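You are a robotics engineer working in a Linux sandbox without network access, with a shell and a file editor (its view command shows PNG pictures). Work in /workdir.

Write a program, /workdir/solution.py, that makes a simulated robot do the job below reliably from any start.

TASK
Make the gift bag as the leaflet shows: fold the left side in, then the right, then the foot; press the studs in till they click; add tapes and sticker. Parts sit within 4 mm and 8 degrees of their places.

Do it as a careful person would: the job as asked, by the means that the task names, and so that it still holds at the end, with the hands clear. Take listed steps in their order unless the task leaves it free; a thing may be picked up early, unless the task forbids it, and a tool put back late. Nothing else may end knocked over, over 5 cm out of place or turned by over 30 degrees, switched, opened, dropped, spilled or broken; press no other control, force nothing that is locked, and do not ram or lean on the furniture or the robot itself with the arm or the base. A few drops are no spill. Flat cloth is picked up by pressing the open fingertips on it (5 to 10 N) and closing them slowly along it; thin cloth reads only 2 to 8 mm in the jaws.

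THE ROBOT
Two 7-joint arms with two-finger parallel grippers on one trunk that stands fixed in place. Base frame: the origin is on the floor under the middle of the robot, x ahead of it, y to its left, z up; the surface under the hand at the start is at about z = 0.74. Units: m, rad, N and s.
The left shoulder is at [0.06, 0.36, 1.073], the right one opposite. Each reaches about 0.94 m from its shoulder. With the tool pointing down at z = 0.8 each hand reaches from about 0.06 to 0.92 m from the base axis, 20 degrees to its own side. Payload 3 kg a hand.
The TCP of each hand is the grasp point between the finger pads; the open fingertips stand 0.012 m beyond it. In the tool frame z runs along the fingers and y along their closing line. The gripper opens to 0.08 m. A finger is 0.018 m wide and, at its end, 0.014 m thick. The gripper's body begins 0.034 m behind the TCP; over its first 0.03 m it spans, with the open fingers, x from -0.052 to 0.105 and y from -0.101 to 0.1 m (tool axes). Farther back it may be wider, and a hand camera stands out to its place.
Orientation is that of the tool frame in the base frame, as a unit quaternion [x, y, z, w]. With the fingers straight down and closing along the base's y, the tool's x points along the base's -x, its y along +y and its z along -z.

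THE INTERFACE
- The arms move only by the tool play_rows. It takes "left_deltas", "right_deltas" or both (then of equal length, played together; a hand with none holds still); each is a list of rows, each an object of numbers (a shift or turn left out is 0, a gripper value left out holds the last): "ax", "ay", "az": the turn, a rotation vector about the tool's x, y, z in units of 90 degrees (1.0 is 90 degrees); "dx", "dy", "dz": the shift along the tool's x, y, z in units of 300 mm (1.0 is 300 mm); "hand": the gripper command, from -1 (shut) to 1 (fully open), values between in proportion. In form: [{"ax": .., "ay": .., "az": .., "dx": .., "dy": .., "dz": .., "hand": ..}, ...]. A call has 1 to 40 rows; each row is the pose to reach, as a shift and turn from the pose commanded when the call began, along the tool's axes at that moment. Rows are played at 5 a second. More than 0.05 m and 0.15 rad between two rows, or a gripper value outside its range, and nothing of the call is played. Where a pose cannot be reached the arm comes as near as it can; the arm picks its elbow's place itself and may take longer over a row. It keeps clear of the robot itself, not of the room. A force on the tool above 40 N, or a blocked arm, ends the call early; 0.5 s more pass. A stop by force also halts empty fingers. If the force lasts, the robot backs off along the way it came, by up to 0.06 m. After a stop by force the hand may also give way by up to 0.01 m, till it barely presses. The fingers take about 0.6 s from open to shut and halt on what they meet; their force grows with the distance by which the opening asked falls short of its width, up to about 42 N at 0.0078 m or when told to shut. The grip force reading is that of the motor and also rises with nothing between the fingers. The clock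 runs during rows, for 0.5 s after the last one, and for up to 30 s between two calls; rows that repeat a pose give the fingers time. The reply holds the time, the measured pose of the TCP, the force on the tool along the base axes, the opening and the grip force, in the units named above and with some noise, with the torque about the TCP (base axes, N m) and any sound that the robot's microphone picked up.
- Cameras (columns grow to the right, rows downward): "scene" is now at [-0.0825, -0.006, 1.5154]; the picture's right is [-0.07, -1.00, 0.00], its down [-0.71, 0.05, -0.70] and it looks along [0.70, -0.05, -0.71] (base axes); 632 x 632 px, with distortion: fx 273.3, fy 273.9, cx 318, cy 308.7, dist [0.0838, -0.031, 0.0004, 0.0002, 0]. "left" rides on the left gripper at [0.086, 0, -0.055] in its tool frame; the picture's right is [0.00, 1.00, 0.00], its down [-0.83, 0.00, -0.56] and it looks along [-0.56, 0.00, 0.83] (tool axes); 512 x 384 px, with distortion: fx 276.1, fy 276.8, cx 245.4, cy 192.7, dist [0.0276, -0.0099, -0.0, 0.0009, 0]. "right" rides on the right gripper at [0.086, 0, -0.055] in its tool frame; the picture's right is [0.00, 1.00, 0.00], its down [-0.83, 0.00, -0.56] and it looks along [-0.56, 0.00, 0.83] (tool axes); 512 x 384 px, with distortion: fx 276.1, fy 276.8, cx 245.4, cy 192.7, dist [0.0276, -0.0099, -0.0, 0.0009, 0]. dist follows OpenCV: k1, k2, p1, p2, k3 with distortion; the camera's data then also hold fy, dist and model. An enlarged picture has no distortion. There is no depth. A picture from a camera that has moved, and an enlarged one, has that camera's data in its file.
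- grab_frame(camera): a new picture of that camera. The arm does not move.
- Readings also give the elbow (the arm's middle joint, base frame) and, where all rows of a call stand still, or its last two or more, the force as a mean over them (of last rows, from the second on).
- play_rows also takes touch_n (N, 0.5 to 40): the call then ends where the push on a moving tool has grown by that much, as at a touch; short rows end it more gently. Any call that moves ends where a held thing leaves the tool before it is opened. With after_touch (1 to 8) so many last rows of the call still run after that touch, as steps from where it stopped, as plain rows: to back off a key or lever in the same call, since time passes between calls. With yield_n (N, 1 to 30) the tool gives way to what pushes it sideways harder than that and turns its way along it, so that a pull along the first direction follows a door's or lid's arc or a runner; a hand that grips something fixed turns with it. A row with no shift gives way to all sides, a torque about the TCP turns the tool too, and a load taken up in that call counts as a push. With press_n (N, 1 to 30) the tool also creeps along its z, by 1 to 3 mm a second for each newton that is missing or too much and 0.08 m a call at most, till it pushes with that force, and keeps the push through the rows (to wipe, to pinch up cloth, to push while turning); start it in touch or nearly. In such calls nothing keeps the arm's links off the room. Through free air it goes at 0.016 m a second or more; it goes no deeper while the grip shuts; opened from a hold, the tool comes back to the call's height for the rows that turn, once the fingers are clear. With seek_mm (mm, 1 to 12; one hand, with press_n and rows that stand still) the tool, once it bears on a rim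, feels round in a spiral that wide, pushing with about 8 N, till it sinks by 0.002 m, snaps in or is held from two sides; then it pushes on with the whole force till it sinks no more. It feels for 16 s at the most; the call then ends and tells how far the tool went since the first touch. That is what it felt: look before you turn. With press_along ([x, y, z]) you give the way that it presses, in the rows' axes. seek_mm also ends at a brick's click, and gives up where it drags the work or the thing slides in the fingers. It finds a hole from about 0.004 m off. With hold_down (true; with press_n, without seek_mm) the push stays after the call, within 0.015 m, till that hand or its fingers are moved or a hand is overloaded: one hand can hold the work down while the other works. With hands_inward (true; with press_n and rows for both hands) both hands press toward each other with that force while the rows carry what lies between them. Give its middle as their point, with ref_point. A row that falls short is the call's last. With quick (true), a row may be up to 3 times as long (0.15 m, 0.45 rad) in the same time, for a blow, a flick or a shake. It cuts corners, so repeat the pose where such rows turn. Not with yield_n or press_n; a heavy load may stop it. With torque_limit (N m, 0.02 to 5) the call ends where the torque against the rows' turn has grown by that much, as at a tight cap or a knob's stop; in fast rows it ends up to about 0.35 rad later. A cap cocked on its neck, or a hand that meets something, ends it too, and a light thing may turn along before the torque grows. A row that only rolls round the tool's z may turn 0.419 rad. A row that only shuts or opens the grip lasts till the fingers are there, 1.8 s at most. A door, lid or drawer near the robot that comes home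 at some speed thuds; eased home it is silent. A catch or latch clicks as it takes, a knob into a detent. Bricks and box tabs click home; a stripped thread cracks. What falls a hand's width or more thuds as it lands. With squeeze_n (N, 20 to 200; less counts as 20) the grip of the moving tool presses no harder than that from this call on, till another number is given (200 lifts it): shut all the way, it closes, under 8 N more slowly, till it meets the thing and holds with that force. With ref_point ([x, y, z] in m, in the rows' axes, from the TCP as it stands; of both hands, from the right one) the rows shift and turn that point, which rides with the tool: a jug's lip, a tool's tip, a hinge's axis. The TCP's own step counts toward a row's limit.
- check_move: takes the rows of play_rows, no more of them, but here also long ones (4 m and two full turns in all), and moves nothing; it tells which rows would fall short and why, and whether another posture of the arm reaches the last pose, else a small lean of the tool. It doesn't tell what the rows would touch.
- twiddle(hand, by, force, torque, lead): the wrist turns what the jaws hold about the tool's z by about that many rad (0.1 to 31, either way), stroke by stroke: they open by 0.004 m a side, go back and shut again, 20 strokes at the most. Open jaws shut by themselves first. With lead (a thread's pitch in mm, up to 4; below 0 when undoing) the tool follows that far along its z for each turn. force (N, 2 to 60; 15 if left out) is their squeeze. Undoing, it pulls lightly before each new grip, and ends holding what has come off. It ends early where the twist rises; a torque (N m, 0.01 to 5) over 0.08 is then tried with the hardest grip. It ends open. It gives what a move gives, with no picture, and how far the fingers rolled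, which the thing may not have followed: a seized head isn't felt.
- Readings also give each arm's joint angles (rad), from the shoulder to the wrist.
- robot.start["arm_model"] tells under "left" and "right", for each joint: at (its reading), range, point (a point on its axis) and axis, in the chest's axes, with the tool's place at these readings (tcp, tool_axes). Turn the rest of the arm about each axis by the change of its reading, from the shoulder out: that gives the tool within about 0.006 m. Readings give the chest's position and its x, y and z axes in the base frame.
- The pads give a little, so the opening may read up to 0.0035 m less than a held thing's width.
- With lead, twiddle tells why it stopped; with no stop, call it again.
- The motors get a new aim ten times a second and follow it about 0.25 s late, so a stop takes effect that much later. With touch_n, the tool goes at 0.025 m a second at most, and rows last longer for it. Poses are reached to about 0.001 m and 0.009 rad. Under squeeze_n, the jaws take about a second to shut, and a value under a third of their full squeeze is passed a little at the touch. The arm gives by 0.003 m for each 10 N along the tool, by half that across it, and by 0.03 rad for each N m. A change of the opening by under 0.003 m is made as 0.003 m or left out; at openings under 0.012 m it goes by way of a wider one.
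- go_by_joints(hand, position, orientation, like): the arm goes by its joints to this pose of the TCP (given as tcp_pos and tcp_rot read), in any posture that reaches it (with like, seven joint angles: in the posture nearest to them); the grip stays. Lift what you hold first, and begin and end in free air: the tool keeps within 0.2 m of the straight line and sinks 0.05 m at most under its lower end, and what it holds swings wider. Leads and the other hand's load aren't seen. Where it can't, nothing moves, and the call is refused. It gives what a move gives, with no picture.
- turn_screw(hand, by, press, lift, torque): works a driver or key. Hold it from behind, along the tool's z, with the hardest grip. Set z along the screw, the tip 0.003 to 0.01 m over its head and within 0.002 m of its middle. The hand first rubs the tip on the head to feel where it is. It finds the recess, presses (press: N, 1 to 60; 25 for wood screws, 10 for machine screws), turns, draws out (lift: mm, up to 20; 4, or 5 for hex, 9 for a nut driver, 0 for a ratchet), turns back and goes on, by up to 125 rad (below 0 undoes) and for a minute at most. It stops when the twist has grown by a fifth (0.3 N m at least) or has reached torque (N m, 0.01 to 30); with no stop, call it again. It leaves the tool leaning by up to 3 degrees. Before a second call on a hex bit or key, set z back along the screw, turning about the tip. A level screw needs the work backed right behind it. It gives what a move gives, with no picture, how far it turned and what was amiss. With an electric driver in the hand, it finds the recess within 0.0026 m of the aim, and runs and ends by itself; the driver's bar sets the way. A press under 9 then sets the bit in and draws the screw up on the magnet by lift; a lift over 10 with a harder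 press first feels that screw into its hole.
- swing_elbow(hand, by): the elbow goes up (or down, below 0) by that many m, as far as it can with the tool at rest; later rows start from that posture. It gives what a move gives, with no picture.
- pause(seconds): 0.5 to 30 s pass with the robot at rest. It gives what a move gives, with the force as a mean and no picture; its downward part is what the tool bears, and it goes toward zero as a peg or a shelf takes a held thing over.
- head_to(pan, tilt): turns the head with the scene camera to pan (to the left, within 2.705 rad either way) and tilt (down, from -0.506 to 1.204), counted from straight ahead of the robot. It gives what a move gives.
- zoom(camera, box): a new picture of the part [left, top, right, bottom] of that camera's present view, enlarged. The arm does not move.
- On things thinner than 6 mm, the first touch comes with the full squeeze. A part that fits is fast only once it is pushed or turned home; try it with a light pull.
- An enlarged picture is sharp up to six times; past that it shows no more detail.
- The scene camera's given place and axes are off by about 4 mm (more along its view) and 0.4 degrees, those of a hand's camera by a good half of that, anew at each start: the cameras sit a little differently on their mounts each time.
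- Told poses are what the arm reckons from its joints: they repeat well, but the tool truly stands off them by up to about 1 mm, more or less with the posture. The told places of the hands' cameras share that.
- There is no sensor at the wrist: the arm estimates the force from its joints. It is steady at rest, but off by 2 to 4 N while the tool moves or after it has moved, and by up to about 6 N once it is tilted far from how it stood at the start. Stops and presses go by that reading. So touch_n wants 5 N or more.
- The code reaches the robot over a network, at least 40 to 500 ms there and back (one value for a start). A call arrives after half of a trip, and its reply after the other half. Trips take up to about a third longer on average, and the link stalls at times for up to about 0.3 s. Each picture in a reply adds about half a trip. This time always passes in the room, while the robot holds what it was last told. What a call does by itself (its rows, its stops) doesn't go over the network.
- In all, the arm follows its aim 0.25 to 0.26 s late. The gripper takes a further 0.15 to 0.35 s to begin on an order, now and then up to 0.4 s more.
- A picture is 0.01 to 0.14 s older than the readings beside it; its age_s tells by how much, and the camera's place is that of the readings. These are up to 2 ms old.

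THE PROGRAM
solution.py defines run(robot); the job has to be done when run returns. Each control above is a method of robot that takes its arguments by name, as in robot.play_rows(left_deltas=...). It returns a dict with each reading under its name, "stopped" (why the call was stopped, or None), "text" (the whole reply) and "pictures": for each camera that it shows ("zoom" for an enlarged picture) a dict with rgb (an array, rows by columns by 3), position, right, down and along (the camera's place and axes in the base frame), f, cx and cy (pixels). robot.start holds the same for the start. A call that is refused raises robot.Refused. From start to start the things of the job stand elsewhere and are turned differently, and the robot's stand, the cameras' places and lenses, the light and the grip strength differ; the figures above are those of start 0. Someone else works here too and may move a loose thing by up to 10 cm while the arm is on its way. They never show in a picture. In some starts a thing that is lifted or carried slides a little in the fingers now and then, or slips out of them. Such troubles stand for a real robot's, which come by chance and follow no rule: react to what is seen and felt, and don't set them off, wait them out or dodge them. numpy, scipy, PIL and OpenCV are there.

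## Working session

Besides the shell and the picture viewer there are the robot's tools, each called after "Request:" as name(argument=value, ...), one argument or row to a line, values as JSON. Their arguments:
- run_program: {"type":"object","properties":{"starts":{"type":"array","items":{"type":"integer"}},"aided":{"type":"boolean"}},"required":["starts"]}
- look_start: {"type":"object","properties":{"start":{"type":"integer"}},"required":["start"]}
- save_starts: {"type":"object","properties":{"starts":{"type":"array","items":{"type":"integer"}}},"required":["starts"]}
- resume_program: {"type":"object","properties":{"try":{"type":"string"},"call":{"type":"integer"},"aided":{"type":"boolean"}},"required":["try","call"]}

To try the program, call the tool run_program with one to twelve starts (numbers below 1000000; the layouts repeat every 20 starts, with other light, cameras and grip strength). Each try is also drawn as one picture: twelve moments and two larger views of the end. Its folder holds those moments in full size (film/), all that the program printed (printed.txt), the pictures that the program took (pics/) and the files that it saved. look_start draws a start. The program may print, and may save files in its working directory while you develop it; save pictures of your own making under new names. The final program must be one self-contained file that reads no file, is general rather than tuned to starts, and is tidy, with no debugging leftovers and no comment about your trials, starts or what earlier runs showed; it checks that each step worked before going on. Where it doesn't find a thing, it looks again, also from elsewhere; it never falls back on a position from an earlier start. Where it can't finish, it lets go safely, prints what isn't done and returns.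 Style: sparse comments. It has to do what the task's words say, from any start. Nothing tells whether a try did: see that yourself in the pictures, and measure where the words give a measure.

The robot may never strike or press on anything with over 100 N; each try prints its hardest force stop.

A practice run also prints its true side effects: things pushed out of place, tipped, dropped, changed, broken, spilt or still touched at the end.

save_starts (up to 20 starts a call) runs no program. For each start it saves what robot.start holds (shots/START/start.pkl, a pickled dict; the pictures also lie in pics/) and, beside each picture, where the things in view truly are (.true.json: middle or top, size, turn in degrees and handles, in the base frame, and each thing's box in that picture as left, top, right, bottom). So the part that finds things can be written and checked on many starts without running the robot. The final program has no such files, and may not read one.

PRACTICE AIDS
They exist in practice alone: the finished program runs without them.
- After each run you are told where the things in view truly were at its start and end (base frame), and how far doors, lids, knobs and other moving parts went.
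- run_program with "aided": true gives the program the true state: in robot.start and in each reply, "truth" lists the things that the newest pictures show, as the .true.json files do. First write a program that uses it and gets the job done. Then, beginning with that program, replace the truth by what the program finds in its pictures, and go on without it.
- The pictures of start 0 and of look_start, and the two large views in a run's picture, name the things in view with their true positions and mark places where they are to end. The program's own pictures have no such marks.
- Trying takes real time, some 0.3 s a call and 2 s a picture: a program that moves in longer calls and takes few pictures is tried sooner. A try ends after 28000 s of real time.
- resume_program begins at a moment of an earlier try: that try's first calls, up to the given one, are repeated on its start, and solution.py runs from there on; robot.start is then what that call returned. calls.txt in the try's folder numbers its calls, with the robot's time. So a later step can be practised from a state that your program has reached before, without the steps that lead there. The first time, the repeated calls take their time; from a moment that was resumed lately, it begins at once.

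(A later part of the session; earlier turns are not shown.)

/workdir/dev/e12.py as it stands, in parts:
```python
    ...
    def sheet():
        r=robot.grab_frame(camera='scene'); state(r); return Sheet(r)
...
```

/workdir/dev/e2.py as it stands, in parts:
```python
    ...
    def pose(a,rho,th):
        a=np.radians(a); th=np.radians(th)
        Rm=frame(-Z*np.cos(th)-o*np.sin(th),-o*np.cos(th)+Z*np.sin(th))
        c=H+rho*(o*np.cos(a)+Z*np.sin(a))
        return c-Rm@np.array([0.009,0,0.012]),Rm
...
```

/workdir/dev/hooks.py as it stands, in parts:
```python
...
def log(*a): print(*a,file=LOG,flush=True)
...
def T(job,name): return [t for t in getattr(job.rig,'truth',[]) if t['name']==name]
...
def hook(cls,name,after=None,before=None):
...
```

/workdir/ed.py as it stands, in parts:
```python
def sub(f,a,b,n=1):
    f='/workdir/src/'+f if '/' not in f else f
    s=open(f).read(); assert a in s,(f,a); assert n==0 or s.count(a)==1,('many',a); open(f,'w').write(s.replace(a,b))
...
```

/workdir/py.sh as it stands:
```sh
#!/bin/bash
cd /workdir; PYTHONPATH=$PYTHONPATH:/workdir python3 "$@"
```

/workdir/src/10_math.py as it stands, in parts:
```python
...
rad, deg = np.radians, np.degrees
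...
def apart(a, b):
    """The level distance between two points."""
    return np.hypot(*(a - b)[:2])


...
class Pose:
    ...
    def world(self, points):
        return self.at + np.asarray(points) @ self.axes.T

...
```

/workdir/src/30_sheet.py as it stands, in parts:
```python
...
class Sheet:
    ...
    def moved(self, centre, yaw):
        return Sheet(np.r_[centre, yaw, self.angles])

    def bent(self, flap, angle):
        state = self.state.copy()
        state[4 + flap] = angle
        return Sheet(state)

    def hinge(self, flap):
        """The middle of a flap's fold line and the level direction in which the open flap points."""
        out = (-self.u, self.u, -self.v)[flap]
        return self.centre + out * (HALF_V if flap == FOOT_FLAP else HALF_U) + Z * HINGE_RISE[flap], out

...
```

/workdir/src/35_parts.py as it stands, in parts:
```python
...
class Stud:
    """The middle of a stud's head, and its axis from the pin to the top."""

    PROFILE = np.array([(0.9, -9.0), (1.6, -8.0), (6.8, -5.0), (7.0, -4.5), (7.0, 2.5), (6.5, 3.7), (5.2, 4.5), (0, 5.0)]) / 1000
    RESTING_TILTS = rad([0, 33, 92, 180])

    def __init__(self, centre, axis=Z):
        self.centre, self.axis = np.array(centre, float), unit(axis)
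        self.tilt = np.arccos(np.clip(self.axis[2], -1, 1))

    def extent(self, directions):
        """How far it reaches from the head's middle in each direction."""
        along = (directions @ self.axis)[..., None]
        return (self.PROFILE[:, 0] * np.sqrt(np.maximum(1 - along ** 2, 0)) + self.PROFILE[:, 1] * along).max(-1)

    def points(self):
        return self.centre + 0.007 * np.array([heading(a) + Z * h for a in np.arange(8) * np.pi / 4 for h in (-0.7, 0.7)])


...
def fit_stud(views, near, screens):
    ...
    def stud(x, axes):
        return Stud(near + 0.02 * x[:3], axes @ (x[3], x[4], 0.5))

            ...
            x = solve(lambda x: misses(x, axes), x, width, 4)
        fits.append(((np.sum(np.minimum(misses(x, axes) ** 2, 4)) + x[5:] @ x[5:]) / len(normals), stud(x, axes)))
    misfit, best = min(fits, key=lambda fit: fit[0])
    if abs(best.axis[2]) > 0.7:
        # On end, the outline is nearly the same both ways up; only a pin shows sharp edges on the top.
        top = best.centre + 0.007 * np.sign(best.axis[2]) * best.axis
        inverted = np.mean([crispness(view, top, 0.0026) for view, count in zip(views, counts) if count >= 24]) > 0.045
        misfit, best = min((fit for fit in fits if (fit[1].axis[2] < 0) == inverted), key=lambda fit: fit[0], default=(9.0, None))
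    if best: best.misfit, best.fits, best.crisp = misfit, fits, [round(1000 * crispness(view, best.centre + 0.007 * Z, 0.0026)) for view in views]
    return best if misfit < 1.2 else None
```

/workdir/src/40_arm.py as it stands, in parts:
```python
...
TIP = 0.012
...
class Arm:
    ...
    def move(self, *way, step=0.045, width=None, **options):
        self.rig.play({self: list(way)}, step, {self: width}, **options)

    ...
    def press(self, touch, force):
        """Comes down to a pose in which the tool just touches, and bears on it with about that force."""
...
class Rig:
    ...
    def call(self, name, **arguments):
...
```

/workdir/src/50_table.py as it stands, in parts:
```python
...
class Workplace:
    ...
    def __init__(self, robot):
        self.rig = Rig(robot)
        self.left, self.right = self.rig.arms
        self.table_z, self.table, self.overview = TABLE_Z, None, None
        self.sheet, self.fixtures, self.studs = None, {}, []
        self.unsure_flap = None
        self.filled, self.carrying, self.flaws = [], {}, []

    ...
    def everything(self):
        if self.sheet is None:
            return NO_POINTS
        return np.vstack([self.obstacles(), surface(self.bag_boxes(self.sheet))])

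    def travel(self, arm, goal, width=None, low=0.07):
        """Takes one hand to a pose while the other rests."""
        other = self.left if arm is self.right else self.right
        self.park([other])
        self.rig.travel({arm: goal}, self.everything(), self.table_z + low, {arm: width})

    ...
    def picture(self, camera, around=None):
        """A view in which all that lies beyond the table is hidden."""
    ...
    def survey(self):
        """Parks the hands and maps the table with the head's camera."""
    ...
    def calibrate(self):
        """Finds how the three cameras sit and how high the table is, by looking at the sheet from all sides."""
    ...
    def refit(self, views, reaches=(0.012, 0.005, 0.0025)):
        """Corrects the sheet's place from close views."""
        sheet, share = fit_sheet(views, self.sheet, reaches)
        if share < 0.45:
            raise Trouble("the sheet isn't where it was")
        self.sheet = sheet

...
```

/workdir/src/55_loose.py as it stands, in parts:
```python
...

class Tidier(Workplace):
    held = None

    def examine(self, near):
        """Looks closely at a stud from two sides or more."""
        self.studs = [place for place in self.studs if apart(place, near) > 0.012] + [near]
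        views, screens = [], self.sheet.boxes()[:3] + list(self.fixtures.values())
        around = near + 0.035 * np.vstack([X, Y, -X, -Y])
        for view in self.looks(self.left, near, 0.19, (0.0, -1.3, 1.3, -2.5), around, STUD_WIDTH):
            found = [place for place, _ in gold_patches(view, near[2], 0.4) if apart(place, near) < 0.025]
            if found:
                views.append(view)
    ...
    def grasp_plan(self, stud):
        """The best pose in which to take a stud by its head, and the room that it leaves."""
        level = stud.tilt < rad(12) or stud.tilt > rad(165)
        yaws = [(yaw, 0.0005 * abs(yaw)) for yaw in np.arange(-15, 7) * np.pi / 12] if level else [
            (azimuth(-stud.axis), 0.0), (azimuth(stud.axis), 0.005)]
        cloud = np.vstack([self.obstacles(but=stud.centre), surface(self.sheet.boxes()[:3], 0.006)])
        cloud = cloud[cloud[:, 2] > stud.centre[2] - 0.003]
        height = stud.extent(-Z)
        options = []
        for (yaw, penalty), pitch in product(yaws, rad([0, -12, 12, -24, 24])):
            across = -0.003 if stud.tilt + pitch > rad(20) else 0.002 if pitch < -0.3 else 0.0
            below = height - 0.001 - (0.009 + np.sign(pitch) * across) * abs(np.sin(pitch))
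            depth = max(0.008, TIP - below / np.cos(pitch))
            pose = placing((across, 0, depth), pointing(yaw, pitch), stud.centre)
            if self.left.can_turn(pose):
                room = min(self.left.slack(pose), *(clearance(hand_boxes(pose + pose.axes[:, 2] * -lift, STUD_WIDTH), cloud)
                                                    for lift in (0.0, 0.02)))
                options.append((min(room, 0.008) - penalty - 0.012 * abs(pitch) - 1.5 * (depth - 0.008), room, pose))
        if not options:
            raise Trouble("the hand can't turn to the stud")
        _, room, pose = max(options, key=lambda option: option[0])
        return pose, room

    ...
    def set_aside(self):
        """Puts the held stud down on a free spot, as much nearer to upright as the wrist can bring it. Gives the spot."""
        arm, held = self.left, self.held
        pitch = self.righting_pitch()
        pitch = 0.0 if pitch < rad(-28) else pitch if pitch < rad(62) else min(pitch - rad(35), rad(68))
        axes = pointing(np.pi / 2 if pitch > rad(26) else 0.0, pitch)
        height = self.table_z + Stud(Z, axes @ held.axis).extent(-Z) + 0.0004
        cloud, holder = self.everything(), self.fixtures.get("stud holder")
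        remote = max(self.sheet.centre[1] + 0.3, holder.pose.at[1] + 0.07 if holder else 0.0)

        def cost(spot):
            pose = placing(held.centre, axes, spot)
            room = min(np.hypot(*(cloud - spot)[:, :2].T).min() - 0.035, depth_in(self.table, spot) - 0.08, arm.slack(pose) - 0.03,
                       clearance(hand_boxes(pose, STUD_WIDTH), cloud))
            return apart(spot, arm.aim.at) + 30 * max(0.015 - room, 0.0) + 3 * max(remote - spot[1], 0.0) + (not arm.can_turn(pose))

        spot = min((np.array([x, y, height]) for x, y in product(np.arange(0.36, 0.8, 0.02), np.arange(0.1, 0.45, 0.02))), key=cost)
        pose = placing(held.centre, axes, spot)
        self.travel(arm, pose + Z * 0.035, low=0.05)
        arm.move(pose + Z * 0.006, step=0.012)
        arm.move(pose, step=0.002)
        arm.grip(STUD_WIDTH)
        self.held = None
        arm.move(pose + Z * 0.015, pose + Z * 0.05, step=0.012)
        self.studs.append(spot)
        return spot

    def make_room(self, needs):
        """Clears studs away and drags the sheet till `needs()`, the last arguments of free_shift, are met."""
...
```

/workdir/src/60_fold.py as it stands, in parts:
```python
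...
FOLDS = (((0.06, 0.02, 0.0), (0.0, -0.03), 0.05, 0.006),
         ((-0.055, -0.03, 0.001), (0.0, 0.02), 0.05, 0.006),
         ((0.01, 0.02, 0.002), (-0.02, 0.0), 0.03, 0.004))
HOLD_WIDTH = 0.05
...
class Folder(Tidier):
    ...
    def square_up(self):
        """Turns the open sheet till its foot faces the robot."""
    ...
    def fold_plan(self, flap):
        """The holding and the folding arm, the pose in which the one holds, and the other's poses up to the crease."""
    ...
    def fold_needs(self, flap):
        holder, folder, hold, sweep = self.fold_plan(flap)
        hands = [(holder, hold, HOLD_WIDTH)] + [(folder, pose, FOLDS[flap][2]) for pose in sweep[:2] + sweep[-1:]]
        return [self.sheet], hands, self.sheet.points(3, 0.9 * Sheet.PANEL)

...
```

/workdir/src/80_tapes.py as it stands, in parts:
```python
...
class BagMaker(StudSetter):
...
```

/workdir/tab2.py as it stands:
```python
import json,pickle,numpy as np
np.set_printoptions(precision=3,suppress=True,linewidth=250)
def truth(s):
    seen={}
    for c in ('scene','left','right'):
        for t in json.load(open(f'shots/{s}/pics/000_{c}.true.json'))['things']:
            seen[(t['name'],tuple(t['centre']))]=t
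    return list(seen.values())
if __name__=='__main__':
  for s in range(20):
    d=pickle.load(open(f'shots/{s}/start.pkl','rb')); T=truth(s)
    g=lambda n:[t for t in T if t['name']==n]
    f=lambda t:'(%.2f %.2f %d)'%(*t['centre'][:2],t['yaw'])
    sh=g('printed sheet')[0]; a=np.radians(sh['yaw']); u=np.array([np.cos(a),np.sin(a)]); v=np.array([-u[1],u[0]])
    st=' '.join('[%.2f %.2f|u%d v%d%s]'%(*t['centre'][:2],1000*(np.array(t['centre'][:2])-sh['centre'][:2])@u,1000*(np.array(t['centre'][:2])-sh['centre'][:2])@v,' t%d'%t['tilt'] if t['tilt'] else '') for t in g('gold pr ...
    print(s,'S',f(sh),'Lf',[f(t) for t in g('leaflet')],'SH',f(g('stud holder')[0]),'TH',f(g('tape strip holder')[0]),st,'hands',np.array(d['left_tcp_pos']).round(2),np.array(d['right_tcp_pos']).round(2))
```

```bash
cd /workdir && cat dev/hooks.py dev/stat.py build.sh lg.sh sm.sh resume.py ed.py
```

```text
# ---- dev hooks
np.set_printoptions(precision=1,suppress=True,linewidth=200)
import time as _time
LOG=open('log.txt','w')
def log(*a): print(*a,file=LOG,flush=True)
_call=Rig.call
def call(self,name,**k):
    r=_call(self,name,**k); self.n=getattr(self,'n',0)+1
    if name in('grab_frame','zoom') and 'truth' in r:
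        self.truth=r['truth']
    if 'clock' in r: self.clock=r['clock']
    odd=[l for l in r['text'].splitlines() if l.startswith('heard') or 'short' in l or 'someone' in l.lower()]
    if odd or r.get('stopped'): log('   !',self.n,odd,r.get('stopped'))
    return r
Rig.call=call
def T(job,name): return [t for t in getattr(job.rig,'truth',[]) if t['name']==name]
def sheet_err(job):
    t=T(job,'printed sheet'); s=job.sheet
    if not t or s is None: return ''
    an=[(T(job,'printed sheet %s flap'%n) or [{}])[0].get('now') for n in('left','right','foot')]
    return 'S(%.3f %.3f %.0f) err %s %.1f ang %s true %s'%(*s.centre[:2],deg(s.yaw),(s.centre-t[0]['centre']-Z*0.001)*1e3,deg(wrap(s.yaw-rad(t[0]['yaw']))),deg(s.angles).round(),[re.sub(r'[^0-9.]','',str(a))[:5] for a in an])
import re
def hook(cls,name,after=None,before=None):
    f=getattr(cls,name)
    def g(self,*a,**k):
        rig=getattr(self,'rig',self)
        if before: log('%4d %5.0f >%s'%(getattr(rig,'n',0),getattr(rig,'clock',0),name),before(self,*a))
        r=f(self,*a,**k)
        if after: log('%4d %5.0f  %s'%(rig.n,getattr(rig,'clock',0),name),after(self,r,*a))
        return r
    setattr(cls,name,g)
def stud_err(job,r,*a):
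    t=T(job,'gold press stud'); o='at %s tilt %.0f az %.0f misfit %.2f %s'%(r.centre*1e3,deg(r.tilt),deg(azimuth(r.axis)),r.misfit,r.crisp)
    if t:
        t=min(t,key=lambda t:apart(np.array(t['centre']),r.centre)); o+=' err %s true tilt %s'%((r.centre-0.002*r.axis-t['centre'])*1e3,t['tilt'])
    return o+' others %s'%sorted({(int(round(deg(s.tilt),-1)),round(float(m),1)) for m,s in r.fits},key=lambda x:x[1])[:3]
def lab_err(job,r,label):
    o='' if r is None else 'seen %s %.1f'%(job.sheet.local(r[0].at)[:2]*1e3,deg(r[2]))
    t=T(job,'printed sheet')
    if t:
        s=job.sheet.moved(np.array(t[0]['centre']),rad(t[0]['yaw']))
        o+=' true '+str([(s.local(np.array(q['centre']))*1e3,round(q['yaw']-t[0]['yaw'],1)) for q in T(job,'white tape strip')+T(job,'purple sticker') if apart(np.array(q['centre']),s.at(0,label[4]))<0.03])
    return o
hook(Workplace,'survey',lambda j,r:sheet_err(j)+' studs %s fix %d'%([(p[:2]*1e3).round().astype(int).tolist() for p in j.studs],len(j.fixtures)))
hook(Workplace,'calibrate',lambda j,r:sheet_err(j)+' mounts %s'%{k:(v*1e3).round(2).tolist() for k,v in j.rig.mounts.items()})
hook(Workplace,'refit',lambda j,r,*a:sheet_err(j))
hook(Workplace,'free_shift',lambda j,r,*a:'%s cost %.3f room %.3f'%(r[0]*1e3,r[1],r[2]))
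hook(Workplace,'drag',before=lambda j,s:s*1e3)
hook(Arm,'press',lambda a,r,t,f:'%s want %.0f load %.1f depth %.1f sunk %.1f'%(a.side,f,a.load,(t.at-a.aim.at)[2]*1e3,(t.at-a.pose.at)[2]*1e3))
hook(Folder,'fold',before=lambda j,f:f)
hook(Tidier,'examine',stud_err)
hook(Tidier,'grasp_plan',lambda j,r,s:'yaw %.0f pitch %.0f room %.3f'%(deg(j.left.yaw(r[0])),deg(np.arcsin(r[0].axes[2,0])),r[1]))
hook(Tidier,'pick',lambda j,r,s:'w %.4f'%j.left.width)
hook(Tidier,'set_aside',lambda j,r:'%s pitch %.0f'%(r*1e3,deg(np.arcsin(j.left.aim.axes[2,0]))))
hook(StudSetter,'push_home',lambda j,r,t:r)
hook(BagMaker,'peel',lambda j,r,l:'w %.4f'%j.right.width)
hook(BagMaker,'label_error',lab_err)
def dump(j,n):
    if j.sheet is not None:
        L=lambda a:np.asarray(a).tolist()
        st=dict(step=n,call=j.rig.n,mounts={k:L(v) for k,v in j.rig.mounts.items()},tints={k:L(v) for k,v in j.rig.tints.items()},sheet=L(j.sheet.state),table=L(j.table),table_z=float(j.table_z),
            filled=j.filled,studs=[L(s) for s in j.studs],fixtures={k:(L(b.pose.at),L(b.pose.axes),L(b.low),L(b.high)) for k,b in j.fixtures.items()},carrying={a.side:l for a,l in j.carrying.items() if isinstance(l,tuple)},gaze=j.rig.gaze,aims=[(L(a.aim.at),L(a.aim.axes)) for a in j.rig.arms])
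        print(repr(st),file=open('states.txt','a'))
    return n
hook(BagMaker,'attempt',before=lambda j,n,*a:dump(j,n))
hook(BagMaker,'recover',before=lambda j:'')
hook(BagMaker,'landing_miss',lambda j,r,l:'%s'%(j.sheet.local(j.sheet.centre+r)*1e3))
def lab_true(job,label,tag):
    job.rig.picture('right'); t=T(job,'printed sheet')
    if t:
        s=job.sheet.moved(np.array(t[0]['centre']),rad(t[0]['yaw']))
        log('      ',tag,'bag',job.sheet.local(s.centre)*1e3,[(s.local(np.array(q['centre']))*1e3-(0,label[4]*1e3,0),q.get('tilt')) for q in T(job,'white tape strip')+T(job,'purple sticker') if apart(np.array(q['centre']),s.at(0,label[4]))<0.03])
_mv0=Arm.move
def mv0(self,*a,**k):
    if isinstance(k.get('width'),np.ndarray): lab_true(JOB[0],JOB[1],'pressed')
    if k.get('step')==0.004 and len(a)==1 and self.side=='right' and abs((a[0].at-self.aim.at)[2]-0.05)<1e-6:
        lab_true(JOB[0],JOB[1],'open %.1fN'%self.load)
    return _mv0(self,*a,**k)
Arm.move=mv0
JOB=[0,0]
def setjob(j,l): JOB[:]=j,l; return ''
hook(BagMaker,'lay',before=setjob)
def allt(j,tag):
    j.rig.picture('right'); t=T(j,'printed sheet')[0]
    s=j.sheet.moved(np.array(t['centre']),rad(t['yaw']))
    log(tag,t['centre'],t['yaw'],sorted([((s.local(np.array(q['centre']))*1e3).round(0).tolist(),q['yaw']-t['yaw'],q['tilt']) for q in T(j,'white tape strip')+T(j,'purple sticker') if apart(np.array(q['centre']),s.centre)<0.12],key=lambda x:x[0][1]))
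def look(j,tag):
    j.refit(list(j.looks(j.right,j.sheet.at(0,0),0.26,[0.0]))); allt(j,tag)
def one(j,label,tag):
    j.rig.picture('right'); t=T(j,'printed sheet')
    if not t: return log('  ',tag,'no sheet')
    t=t[0]; s=j.sheet.moved(np.array(t['centre']),rad(t['yaw']))
    q=min(T(j,'white tape strip')+T(j,'purple sticker'),key=lambda q:apart(np.array(q['centre']),s.at(0,label[4])))
    return '%s bag%s %s %d/%d | '%(tag,j.sheet.local(s.centre)*1e3//1,(s.local(np.array(q['centre']))*1e3-(0,label[4]*1e3,0)).round(),q['yaw']-t['yaw'],q['tilt'])
OUT=[]
def lab_true(j,l,tag): OUT.append(one(j,l,tag[:4]))
_g=Arm.grip
def g(a,w):
    if a.side=='right': OUT.append(one(JOB[0],JOB[1],'p5'))
    _g(a,w)
    if a.side=='right': OUT.append(one(JOB[0],JOB[1],'gap'))
Arm.grip=g
_lg=BagMaker.let_go
def lg(s,l):
    _lg(s,l); OUT.append(one(s,l,'up')); log('ST',*OUT); OUT.clear()
BagMaker.let_go=lg
#!/bin/sh
# build.sh [extra dev files]: no argument = final program
cd /workdir; cat src/*.py "$@" > solution.py; python3 -c "import ast;ast.parse(open('solution.py').read())"; wc -l solution.py
#!/bin/sh
# lg.sh TRY [pattern to drop]: compact log
grep -v -E "${2:-press |refit}" /workdir/runs/$1*/log.txt | sed -E "s/ true \['', '', ''\]//; s/ +/ /g; s/ fix 3//" | cut -c1-${3:-190}
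#!/bin/sh
# sm.sh TRY: short summary of each start of a try
for d in /workdir/runs/$1*; do echo "== $(basename $d)"; cat $d/printed.txt | tail -${2:-8}; grep -E "!.*(force|short|block|left|thud)|label_err|recover" $d/log.txt | sed -E 's/array//g; s/ +/ /g' | cut -c1-150; done
# resume.py TRY 'step name' [extra files]: builds a dev solution that goes on from that step; prints the call to resume at
import sys,glob,os
d=glob.glob('/workdir/runs/%s*'%sys.argv[1])[0]
st=[s for s in map(eval,open(d+'/states.txt')) if sys.argv[2] in s['step']][0]
open('/tmp/res.py','w').write(open('/workdir/dev/pre.py').read()+'''
ST=%r
def restore(robot):
    j=BagMaker(fresh(robot)); A=np.array
    j.rig.mounts={k:A(v) for k,v in ST['mounts'].items()}; j.rig.tints={k:A(v) for k,v in ST['tints'].items()}; j.rig.gaze=ST['gaze']; j.rig.n=ST['call']+3
    j.sheet=Sheet(ST['sheet']); j.table=A(ST['table']); j.table_z=ST['table_z']; j.filled=ST['filled']; j.studs=[A(s) for s in ST['studs']]
    j.fixtures={k:Box(Pose(a,b),A(c),A(d)) for k,(a,b,c,d) in ST['fixtures'].items()}; j.carrying={getattr(j,k):v for k,v in ST['carrying'].items()}
    for a,p in zip(j.rig.arms,ST['aims']): a.aim=Pose(*p)
    S=list(j.steps()); S=S[[s[0] for s in S].index(ST['step']):]; j.steps=lambda:S
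    return j
def run(robot): print(restore(robot).make())
'''%st)
os.system('/workdir/build.sh dev/hooks.py /tmp/res.py '+' '.join(sys.argv[3:])); print(os.path.basename(d),st['call'])
def sub(f,a,b,n=1):
    f='/workdir/src/'+f if '/' not in f else f
    s=open(f).read(); assert a in s,(f,a); assert n==0 or s.count(a)==1,('many',a); open(f,'w').write(s.replace(a,b))
def cut(f,a,b,new):
    f='/workdir/src/'+f if '/' not in f else f
    s=open(f).read(); i=s.index(a); j=len(s) if b is None else s.index(b,i); open(f,'w').write(s[:i]+new+s[j:])
```

```bash
cd /workdir; cat dev/putcyc.py; ./lg.sh 068_start48 zzz 330 | grep -E "ST|miss|label_err"; echo; ./lg.sh 068_start49 zzz 200 | head -70
```

```text
def cycles(robot,table,n):
    j=BagMaker(robot); a=j.left; rng=np.random.default_rng(1); j.calibrate(); j.survey()
    name,h,sq,where=min(table,key=lambda r:apart(np.r_[r[0],0],j.sheet.centre))[1:]
    log('VAR',name); k=0; H=T(j,'stud holder')[0]; hc=np.array(H['centre']); hd=heading(rad(H['yaw']+90))
    def near():
        j.rig.picture('left'); t=[t for t in T(j,'gold press stud') if apart(np.array(t['centre']),a.pose.at)<0.02]
        return t[0] if t else None
    while j.studs and k<n:
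        j.pick(j.examine(j.studs[0]))
        if where=='table':
            c=j.set_aside(); j.studs.pop(); z=0.749
        else:
            c=hc+hd*(0.0 if where=='hole' else -0.022); z=0.761 if where=='hole' else 0.765; c[2]=z
            p=placing(j.held.centre,pointing(),c); j.travel(a,p+Z*0.03); a.move(p+Z*0.006,step=0.01); f=a.load; a.move(p+Z*0.0005,step=0.002); log('VAR force',a.load-f); a.grip(STUD_WIDTH); j.held=None
        t=near(); log('VAR first',t)
        while k<n and t and t['tilt']<12 and t['centre'][2]>0.744:
            c=np.r_[t['centre'][:2],z] if where!='hole' else c; lost=False
            for i in range(6):
                a.move(placing((0,0,0.008),pointing(),c),step=0.012); a.move(a.aim,width=0.0,squeeze_n=sq)
                if not 0.01<a.width<0.016: lost=True; a.grip(STUD_WIDTH); break
                put=placing((0,0,0.008),pointing(),c+Z*(h+rng.uniform(-.0003,.0003)))
                a.move(put+Z*0.004,put,step=0.003); f=a.load; a.grip(STUD_WIDTH); k+=1
            t=near(); log('VAR',k,'LOST' if lost else '',t and (t['centre'],t['tilt']),'f %.1f'%(f-a.load))
        a.move(a.aim+Z*0.06)
 326 546 landing_miss [-1.3 -0.6 0. ]
 328 547 landing_miss [0.2 0.6 0. ]
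ST p5 bag[ 1. -1. -1.] [ 9. 0. 17.] 0/19 | gap bag[-1. -1. -2.] [ 5. 1. 17.] 0/40 | pres bag[-1. -1. -2.] [ 7. -0. 13.] -1/0 | open bag[-1. 0. -2.] [1. 1. 4.] -1/0 | up bag[-1. -1. -2.] [ 1. -0. 5.] -1/0 | 
 343 564 label_error seen [ 2. -35.] 2.9 true [(array([ 1., -35., 5.]), -1.0)]
 378 633 landing_miss [ 3.3 -1.9 0. ]
 380 634 landing_miss [1.1 0.2 0. ]
 382 635 landing_miss [-1.5 0.2 0. ]
ST p5 bag[-5. 0. -2.] [14. -0. 14.] 0/5 | gap bag[-5. 0. -2.] [ 9. -0. 13.] 0/3 | pres bag[ 1. -1. -2.] [ 8. -1. 11.] 0/0 | open bag[ 3. -1. -2.] [4. 0. 4.] 1/0 | up bag[ 2. -3. -2.] [ 5. -0. 5.] 0/0 | 
 398 654 label_error seen [ 5. 78.5] 2.9 true [(array([ 5., 80., 5.]), 0.0)]
 420 701 landing_miss [-0. -1.9 0. ]
 422 702 landing_miss [-0.3 0.1 0. ]
ST p5 bag[-1. -2. -2.] [ 8. 2. 16.] 0/18 | gap bag[-2. -1. -2.] [ 3. 1. 16.] 0/32 | pres bag[-3. -3. -2.] [ 5. 2. 12.] -1/5 | open bag[-2. -2. -2.] [1. 1. 4.] 0/0 | up bag[-3. -3. -2.] [1. 1. 4.] -1/0 | 
 437 720 label_error seen [ 1. 24.] 3.3 true [(array([ 1.4, 24. , 4. ]), -1.0)]

 0 0 >attempt finding the sheet
 5 5 survey S(0.409 -0.027 -88) err [-5.6 0.3 0. ] 0.6 ang [19. 21. 32.] studs [[321, 317], [455, 28], [455, -19]]
 19 36 calibrate S(0.414 -0.027 -89) err [-0.5 0.3 -0.3] 0.1 ang [20. 20. 32.] true ['19.7', '19.7', '32.0'] mounts {'left': [-1.06, 0.88, 4.67, -1.25, -0.11, 1.55], 'right': [-0.84, -0.47, -3.49, -1.
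 19 36 >attempt folding the left side
 22 42 survey S(0.414 -0.027 -89) err [-0.9 0.1 -0.3] 0.1 ang [20. 20. 32.] studs [[330, 317], [461, 28], [460, -20]]
 22 42 >fold 0
 26 54 examine at [458.5 -19.2 750.4] tilt 4 az 139 misfit 0.55 [6, 17] err [-0.4 -0.3 0.4] true tilt 0 others [(180, 0.5), (0, 0.6), (180, 0.6)]
 26 54 grasp_plan yaw 0 pitch 0 room 0.014
 32 65 pick w 0.0121
 37 76 set_aside [460. 360. 749.1] pitch 3
 39 78 survey S(0.414 -0.027 -89) err [-1. 0.2 -0.3] 0.1 ang [20. 20. 32.] studs [[330, 317], [459, 358], [460, 27]]
 43 88 examine at [459.8 28.7 750.1] tilt 5 az 140 misfit 0.59 [12, 15] err [-0.1 -0.4 0.1] true tilt 0 others [(0, 0.6), (180, 0.6), (170, 0.6)]
 43 88 grasp_plan yaw 0 pitch 0 room 0.021
 49 99 pick w 0.0122
 54 110 set_aside [400. 360. 749.1] pitch 4
 56 112 survey S(0.414 -0.027 -89) err [-1. 0.2 -0.4] 0.1 ang [20. 20. 32.] studs [[399, 358], [330, 317], [460, 357]]
 56 112 free_shift [0. 0. 0.] cost 0.000 room 0.052
 59 119 refit S(0.414 -0.026 -89) err [-0.7 0.7 -0.4] 0.1 ang [20. 20. 29.] true ['19.7', '19.7', '32.0']
 64 127 press right want 14 load 15.0 depth 4.7 sunk 0.0
 71 142 press left want 25 load 24.5 depth 8.9 sunk 0.0
 78 154 survey S(0.415 -0.027 -89) err [-0.8 0.3 -0.4] 0.2 ang [173. 20. 32.] studs [[399, 358], [330, 317], [460, 358]]
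 78 154 >attempt folding the right side
 79 154 survey S(0.415 -0.027 -89) err [-0.6 0.3 -0.4] 0.2 ang [173. 20. 32.] studs [[330, 317], [399, 358], [460, 358]]
 79 154 >fold 1
 79 154 free_shift [ 0. 30. 0.] cost 0.030 room 0.004
 79 154 free_shift [ 0. 30. 0.] cost 0.030 room 0.004
 79 154 >drag [ 0. 30. 0.]
 81 163 refit S(0.417 -0.026 -89) err [ 0.6 0.7 -0.4] -0.1 ang [173. 20. 32.] true ['173.8', '19.7', '32.0']
 85 170 press left want 15 load 13.1 depth 5.7 sunk 0.0
 89 178 survey S(0.415 0.005 -89) err [-0.8 0. -0.4] 0.2 ang [173. 20. 32.] studs [[330, 317], [399, 358], [460, 358]]
 89 178 free_shift [0. 0. 0.] cost 0.000 room 0.030
 92 184 refit S(0.415 0.006 -89) err [-1. 0.7 -0.4] 0.3 ang [172. 18. 29.] true ['173.9', '19.7', '32.0']
 96 191 press left want 14 load 11.3 depth 3.8 sunk -0.3
 104 207 press right want 25 load 27.9 depth 9.5 sunk -0.4
 111 219 survey S(0.416 0.006 -89) err [-0.5 -0.1 -0.4] 0.4 ang [174. 108. 32.] studs [[330, 317], [399, 358], [459, 358]]
 111 219 >fold 1
 111 219 free_shift [0. 0. 0.] cost 0.000 room 0.031
 114 225 refit S(0.416 0.007 -88) err [-0.5 0.5 -0.4] 0.5 ang [173. 108. 31.] true ['173.9', '109.2', '32.0']
 119 234 press left want 14 load 12.8 depth 4.6 sunk -0.3
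 128 251 press right want 25 load 28.2 depth 9.6 sunk -0.3
 135 263 survey S(0.416 0.006 -89) err [-0.2 0.3 -0.4] -0.6 ang [175. 110. 32.] studs [[399, 358], [330, 317], [459, 358]]
 135 263 >fold 1
 135 263 free_shift [0. 0. 0.] cost 0.000 room 0.031
 138 269 refit S(0.416 0.007 -88) err [-0. 1. -0.4] -0.4 ang [173. 109. 30.] true ['173.9', '111.1', '32.0']
 143 278 press left want 14 load 12.4 depth 4.7 sunk -0.3
 150 292 press right want 25 load 24.4 depth 8.3 sunk -0.6
 157 304 survey S(0.416 0.007 -88) err [ 0.1 0.1 -0.4] -0.4 ang [175. 110. 32.] studs [[330, 317], [399, 358], [459, 358]]
 157 304 >recover 
 158 304 survey S(0.416 0.007 -88) err [ 0.4 0.3 -0.4] -0.4 ang [178. 110. 31.] studs [[330, 318], [399, 358], [460, 358]]
 159 304 survey S(0.417 0.007 -88) err [ 0.8 0.3 -0.4] -0.4 ang [178. 110. 31.] studs [[330, 317], [399, 358], [459, 358]]
 159 304 >fold 1
 159 304 free_shift [0. 0. 0.] cost 0.000 room 0.032
 162 315 refit S(0.416 0.008 -88) err [ 0.2 0.7 -0.4] -0.3 ang [173. 110. 30.] true ['173.9', '111.2', '32.0']
 167 323 press left want 14 load 13.1 depth 4.7 sunk -0.4
 174 338 press right want 25 load 25.9 depth 8.0 sunk -0.3
 181 349 survey S(0.417 0.008 -88) err [ 0. -0.5 -0.4] -0.3 ang [177. 110. 31.] studs [[330, 317], [399, 358], [459, 358]]
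 181 349 >fold 1
 181 349 free_shift [0. 0. 0.] cost 0.000 room 0.032
 184 356 refit S(0.417 0.008 -88) err [-0.3 -0.1 -0.3] -0.2 ang [173. 110. 31.] true ['173.9', '111.2', '32.0']
 188 363 press left want 14 load 12.6 depth 4.1 sunk -0.4
 196 379 press right want 25 load 27.5 depth 9.2 sunk -0.6
 203 391 survey S(0.417 0.008 -88) err [-0.1 0.4 -0.3] -0.2 ang [177. 110. 31.] studs [[330, 317], [399, 358], [459, 357]]
 203 391 >fold 1
 203 391 free_shift [0. 0. 0.] cost 0.000 room 0.033
 206 398 refit S(0.417 0.009 -88) err [-0.3 0.8 -0.3] -0.1 ang [173. 110. 31.] true ['173.9', '111.2', '32.0']
 210 405 press left want 14 load 11.6 depth 3.6 sunk -0.2
 217 419 press right want 25 load 24.4 depth 8.1 sunk -0.4
 224 431 survey S(0.417 0.008 -88) err [-0.3 -0. -0.3] -0.2 ang [176. 173. 31.] studs [[330, 317], [399, 358], [459, 358]]
 224 431 >attempt folding the foot
 225 431 survey S(0.417 0.008 -88) err [-0.3 0. -0.3] -0.2 ang [176. 174. 31.] studs [[399, 358], [330, 317], [460, 358]]
```

```bash
cd /workdir && cat > /tmp/e.py <<'E'
from ed import *
sub('55_loose.py',"Stud(Z, axes @ held.axis).extent(-Z) + 0.0004","Stud(Z, axes @ held.axis).extent(-Z) - 0.0017")
sub('55_loose.py','''        """Puts the held stud down on a free spot, as much nearer to upright as the wrist can bring it. Gives the spot."""''',
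 '''        """Sets the held stud firmly down on a free spot, as near to upright as the wrist can bring it. Gives the spot."""''')
sub('55_loose.py',"arm.move(pose + Z * 0.006, step=0.012)\n        arm.move(pose, step=0.002)","arm.move(pose + Z * 0.008, step=0.012)\n        arm.move(pose, step=0.002)")
sub('55_loose.py',"        self.studs.append(spot)\n        return spot","        self.studs.append(spot + Z * 0.002)\n        return self.studs[-1]")
sub('55_loose.py',"level = stud.tilt < rad(12) or stud.tilt > rad(165)","level = abs(stud.axis[2]) > 0.999")
sub('55_loose.py',"class Tidier(Workplace):\n    held = None\n\n","class Tidier(Workplace):\n")
sub('50_table.py',"self.unsure_flap = None\n","self.unsure_flap, self.held = None, None\n")
sub('35_parts.py',"    RESTING_TILTS = rad([0, 33, 92, 180])\n","")
sub('35_parts.py',"    if best: best.misfit,","    if best and abs(best.axis[2]) > np.cos(rad(13)):\n        best = Stud(best.centre, Z * best.axis[2])\n    if best: best.misfit,")
E
./py.sh /tmp/e.py
cat > dev/crease.py <<'E'
def run(robot):
    j=BagMaker(robot); j.calibrate(); j.survey(); j.square_up()
    up=int(abs(j.sheet.centre[1])*1e4)%2 if False else None
    name=min(TAB,key=lambda r:apart(np.r_[r[0],0],C0(j)))[1]
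    for flap in range(3):
        j.survey(); j.make_room(lambda: j.fold_needs(flap))
        holder, folder, hold, sweep = j.fold_plan(flap)
        out = j.sheet.hinge(flap)[1]
        back = {holder: -holder.sign * j.sheet.u * 0.06 + Z * 0.11, folder: out * 0.01 + Z * 0.11}
        j.rig.travel({holder: hold + back[holder], folder: sweep[0] + back[folder]}, j.everything(), j.table_z + 0.13, {holder: HOLD_WIDTH, folder: FOLDS[flap][2]})
        j.refit([j.picture(arm.side) for arm in (holder, folder)])
        _, _, hold, sweep = j.fold_plan(flap)
        holder.move(hold + Z * 0.02); holder.press(hold, 14.0)
        folder.move(sweep[0] + Z * 0.03); folder.move(*sweep[:-1], step=0.008)
        nm='printed sheet %s flap'%('left','right','foot')[flap]
        def ang():
            j.rig.picture(folder.side); return float(re.sub(r'[^0-9.]','',str(T(j,nm)[0]['now']))[:5])
        for inset,force in name[flap]:
            t=sweep[-1]+out*(FOLDS[flap][3]-inset/1000)
            folder.press(t,force); j.rig.call('pause',seconds=1.0); a=ang(); f=folder.load
            s=T(j,'printed sheet')[0]; s=j.sheet.moved(np.array(s['centre']),rad(s['yaw'])); h,o=s.hinge(flap)
            d=(h-folder.pose.world((-0.009,0,TIP)))@o
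            folder.move(t+Z*0.004,sweep[-2]+Z*0.004,step=0.004); b=ang()
            log('CR flap',flap,'inset',inset,'true %.1f f %.0f pressed %.0f after %.0f'%(d*1e3,f,a,b))
            if b>(171,171,163)[flap]: break
        j.sheet = j.sheet.bent(flap, rad(174))
        for arm, away in ((folder, out * 0.08), (holder, back[holder])):
            arm.move(arm.aim + Z * 0.02, step=0.01); arm.move(arm.aim + away * (1, 1, 0) + Z * 0.09)
def C0(j): return CC[0]
CC=[0]
hook(Workplace,'calibrate',lambda j,r:CC.__setitem__(0,j.sheet.centre.copy()))
E
python3 tab2.py 2>/dev/null | cut -c1-170
```

```text
0 S (0.71 0.08 -99) Lf [] SH (0.72 0.34 -90) TH (0.71 -0.29 -66) [0.69 0.27|u-176 v-47] [0.81 0.30|u-233 v71] [0.65 0.16|u-65 v-74] hands [0.49 0.31 1.05] [ 0.63 -0.2   1
1 S (0.48 -0.09 -92) Lf ['(0.72 -0.07 -90)'] SH (0.47 0.19 -90) TH (0.52 -0.38 -90) [0.47 -0.03|u-59 v-15] hands [0.64 0.19 0.98] [ 0.5  -0.32  1.04]
2 S (0.43 -0.11 -109) Lf ['(0.69 -0.10 -92)'] SH (0.42 0.19 -90) TH (0.41 -0.45 -74) [0.49 0.14|u-258 v-22] [0.44 -0.09|u-19 v5] [0.52 -0.06|u-75 v73] hands [0.48 0.07 1.
3 S (0.49 0.01 -109) Lf ['(0.74 0.01 -90)'] SH (0.47 0.29 -90) TH (0.43 -0.20 -102) [0.32 0.26|u-176 v-245] [0.36 0.36|u-281 v-234] [0.33 0.17|u-88 v-202] hands [0.61 0.3
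4 S (0.56 0.04 -88) Lf ['(0.83 -0.00 -90)'] SH (0.57 0.29 -90) TH (0.51 -0.35 -120) [0.48 0.32|u-274 v-68] [0.64 0.35|u-305 v91] [0.66 0.23|u-187 v105] hands [0.47 0.23 1
5 S (0.41 0.03 -110) Lf ['(0.68 0.12 -92)'] SH (0.42 0.29 -90) TH (0.41 -0.34 -121)  hands [0.6  0.26 0.98] [ 0.65 -0.18  1.03]
6 S (0.46 -0.04 -64) Lf ['(0.73 -0.04 -89)'] SH (0.47 0.24 -90) TH (0.53 -0.39 -124) [0.59 0.28|u-227 v262] [0.42 -0.04|u-7 v-31] hands [0.63 0.24 1.05] [ 0.52 -0.27  1.0
7 S (0.40 0.01 -73) Lf ['(0.68 0.01 -90)'] SH (0.42 0.29 -90) TH (0.47 -0.26 -95)  hands [0.6  0.34 1.03] [ 0.68 -0.15  1.04]
8 S (0.71 0.03 85) Lf [] SH (0.72 0.24 -90) TH (0.67 -0.38 -129) [0.77 0.33|u304 v-25] [0.83 0.28|u266 v-93] [0.84 0.24|u226 v-102] hands [0.54 0.23 1.07] [ 0.63 -0.19  0
9 S (0.41 -0.03 -89) Lf ['(0.68 0.04 -86)'] SH (0.42 0.29 -90) TH (0.50 -0.35 -104) [0.46 -0.02|u-7 v44] [0.46 0.03|u-55 v45] [0.33 0.32|u-347 v-77] hands [0.55 0.18 1.  
10 S (0.39 0.00 -97) Lf ['(0.68 0.04 -91)'] SH (0.42 0.29 -90) TH (0.43 -0.33 -98) [0.48 0.33|u-339 v48] hands [0.51 0.29 0.99] [ 0.57 -0.24  1.01]
11 S (0.47 -0.10 -102) Lf ['(0.72 0.02 -90)'] SH (0.47 0.24 -90) TH (0.41 -0.40 -84) [0.59 0.29|u-407 v44] [0.58 0.21|u-325 v50] [0.34 0.10|u-168 v-159] hands [0.59 0.26 
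12 S (0.52 -0.02 -78) Lf ['(0.78 0.00 -89)'] SH (0.52 0.24 -90) TH (0.46 -0.39 -58) [0.42 0.16|u-190 v-55] [0.58 -0.01|u3 v67] [0.47 0.28|u-303 v17] hands [0.59 0.27 1.03
13 S (0.43 -0.10 -98) Lf ['(0.73 -0.13 -91)'] SH (0.45 0.20 -126) TH (0.47 -0.44 -126) [0.59 -0.09|u-30 v162] [0.59 -0.13|u11 v162] hands [0.58 0.13 1.02] [ 0.46 -0.3   1
14 S (0.64 0.01 -91) Lf ['(0.93 -0.01 -92)'] SH (0.67 0.29 -90) TH (0.62 -0.33 -95) [0.73 0.14|u-131 v97 t19] [0.53 0.27|u-260 v-111] [0.58 0.28|u-265 v-58] hands [0.55 0
15 S (0.39 0.08 -95) Lf ['(0.65 0.04 -86)'] SH (0.42 0.29 -90) TH (0.39 -0.28 -56) [0.39 0.35|u-273 v-25] [0.44 0.12|u-49 v46] [0.53 0.31|u-241 v111] hands [0.45 0.39 1.0
16 S (0.39 -0.03 -93) Lf ['(0.68 -0.01 -91)'] SH (0.42 0.24 -90) TH (0.40 -0.27 -89) [0.52 0.24|u-267 v116] [0.56 -0.03|u-4 v160] hands [0.49 0.19 1.05] [ 0.51 -0.21  1.0
17 S (0.40 -0.14 76) Lf ['(0.67 -0.03 -88)'] SH (0.42 0.19 -90) TH (0.53 -0.44 -104) [0.51 0.17|u332 v-33] [0.43 0.23|u372 v65] [0.36 0.27|u390 v134] hands [0.54 0.1  0.9
18 S (0.51 0.01 -90) Lf ['(0.74 -0.03 -88)'] SH (0.47 0.24 -90) TH (0.53 -0.32 -93) [0.32 0.22|u-218 v-189] [0.53 0.30|u-297 v20] [0.55 0.07|u-64 v39] hands [0.56 0.21 1.
19 S (0.52 -0.19 -81) Lf ['(0.78 -0.13 -91)'] SH (0.52 0.19 -90) TH (0.60 -0.44 -66) [0.52 -0.11|u-71 v10 t180] [0.58 0.01|u-181 v86] hands [0.6  0.04 0.99] [ 0.46 -0.45 
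```

```bash
cd /workdir && cat > /tmp/x.py <<'E'
DOWN=[[(k,25) for k in (14,12,10,9,8,7,6,5,4,3,2)]]*2+[[(k,25) for k in (10,9,8,7,6,5,4,3,2)]]
UP=[[(k,25) for k in (-1,0,1,2,3,4,5)]]*3
FORCE=[[(k,f) for f in (8,12,16,20,24,28,32)] for k in (4,4,3)]
TAB=[((.41,-.03),DOWN),((.56,.04),DOWN),((.39,0.0),UP),((.64,.01),FORCE)]
E
./build.sh dev/hooks.py dev/crease.py /tmp/x.py
```

```text
1678 solution.py
```

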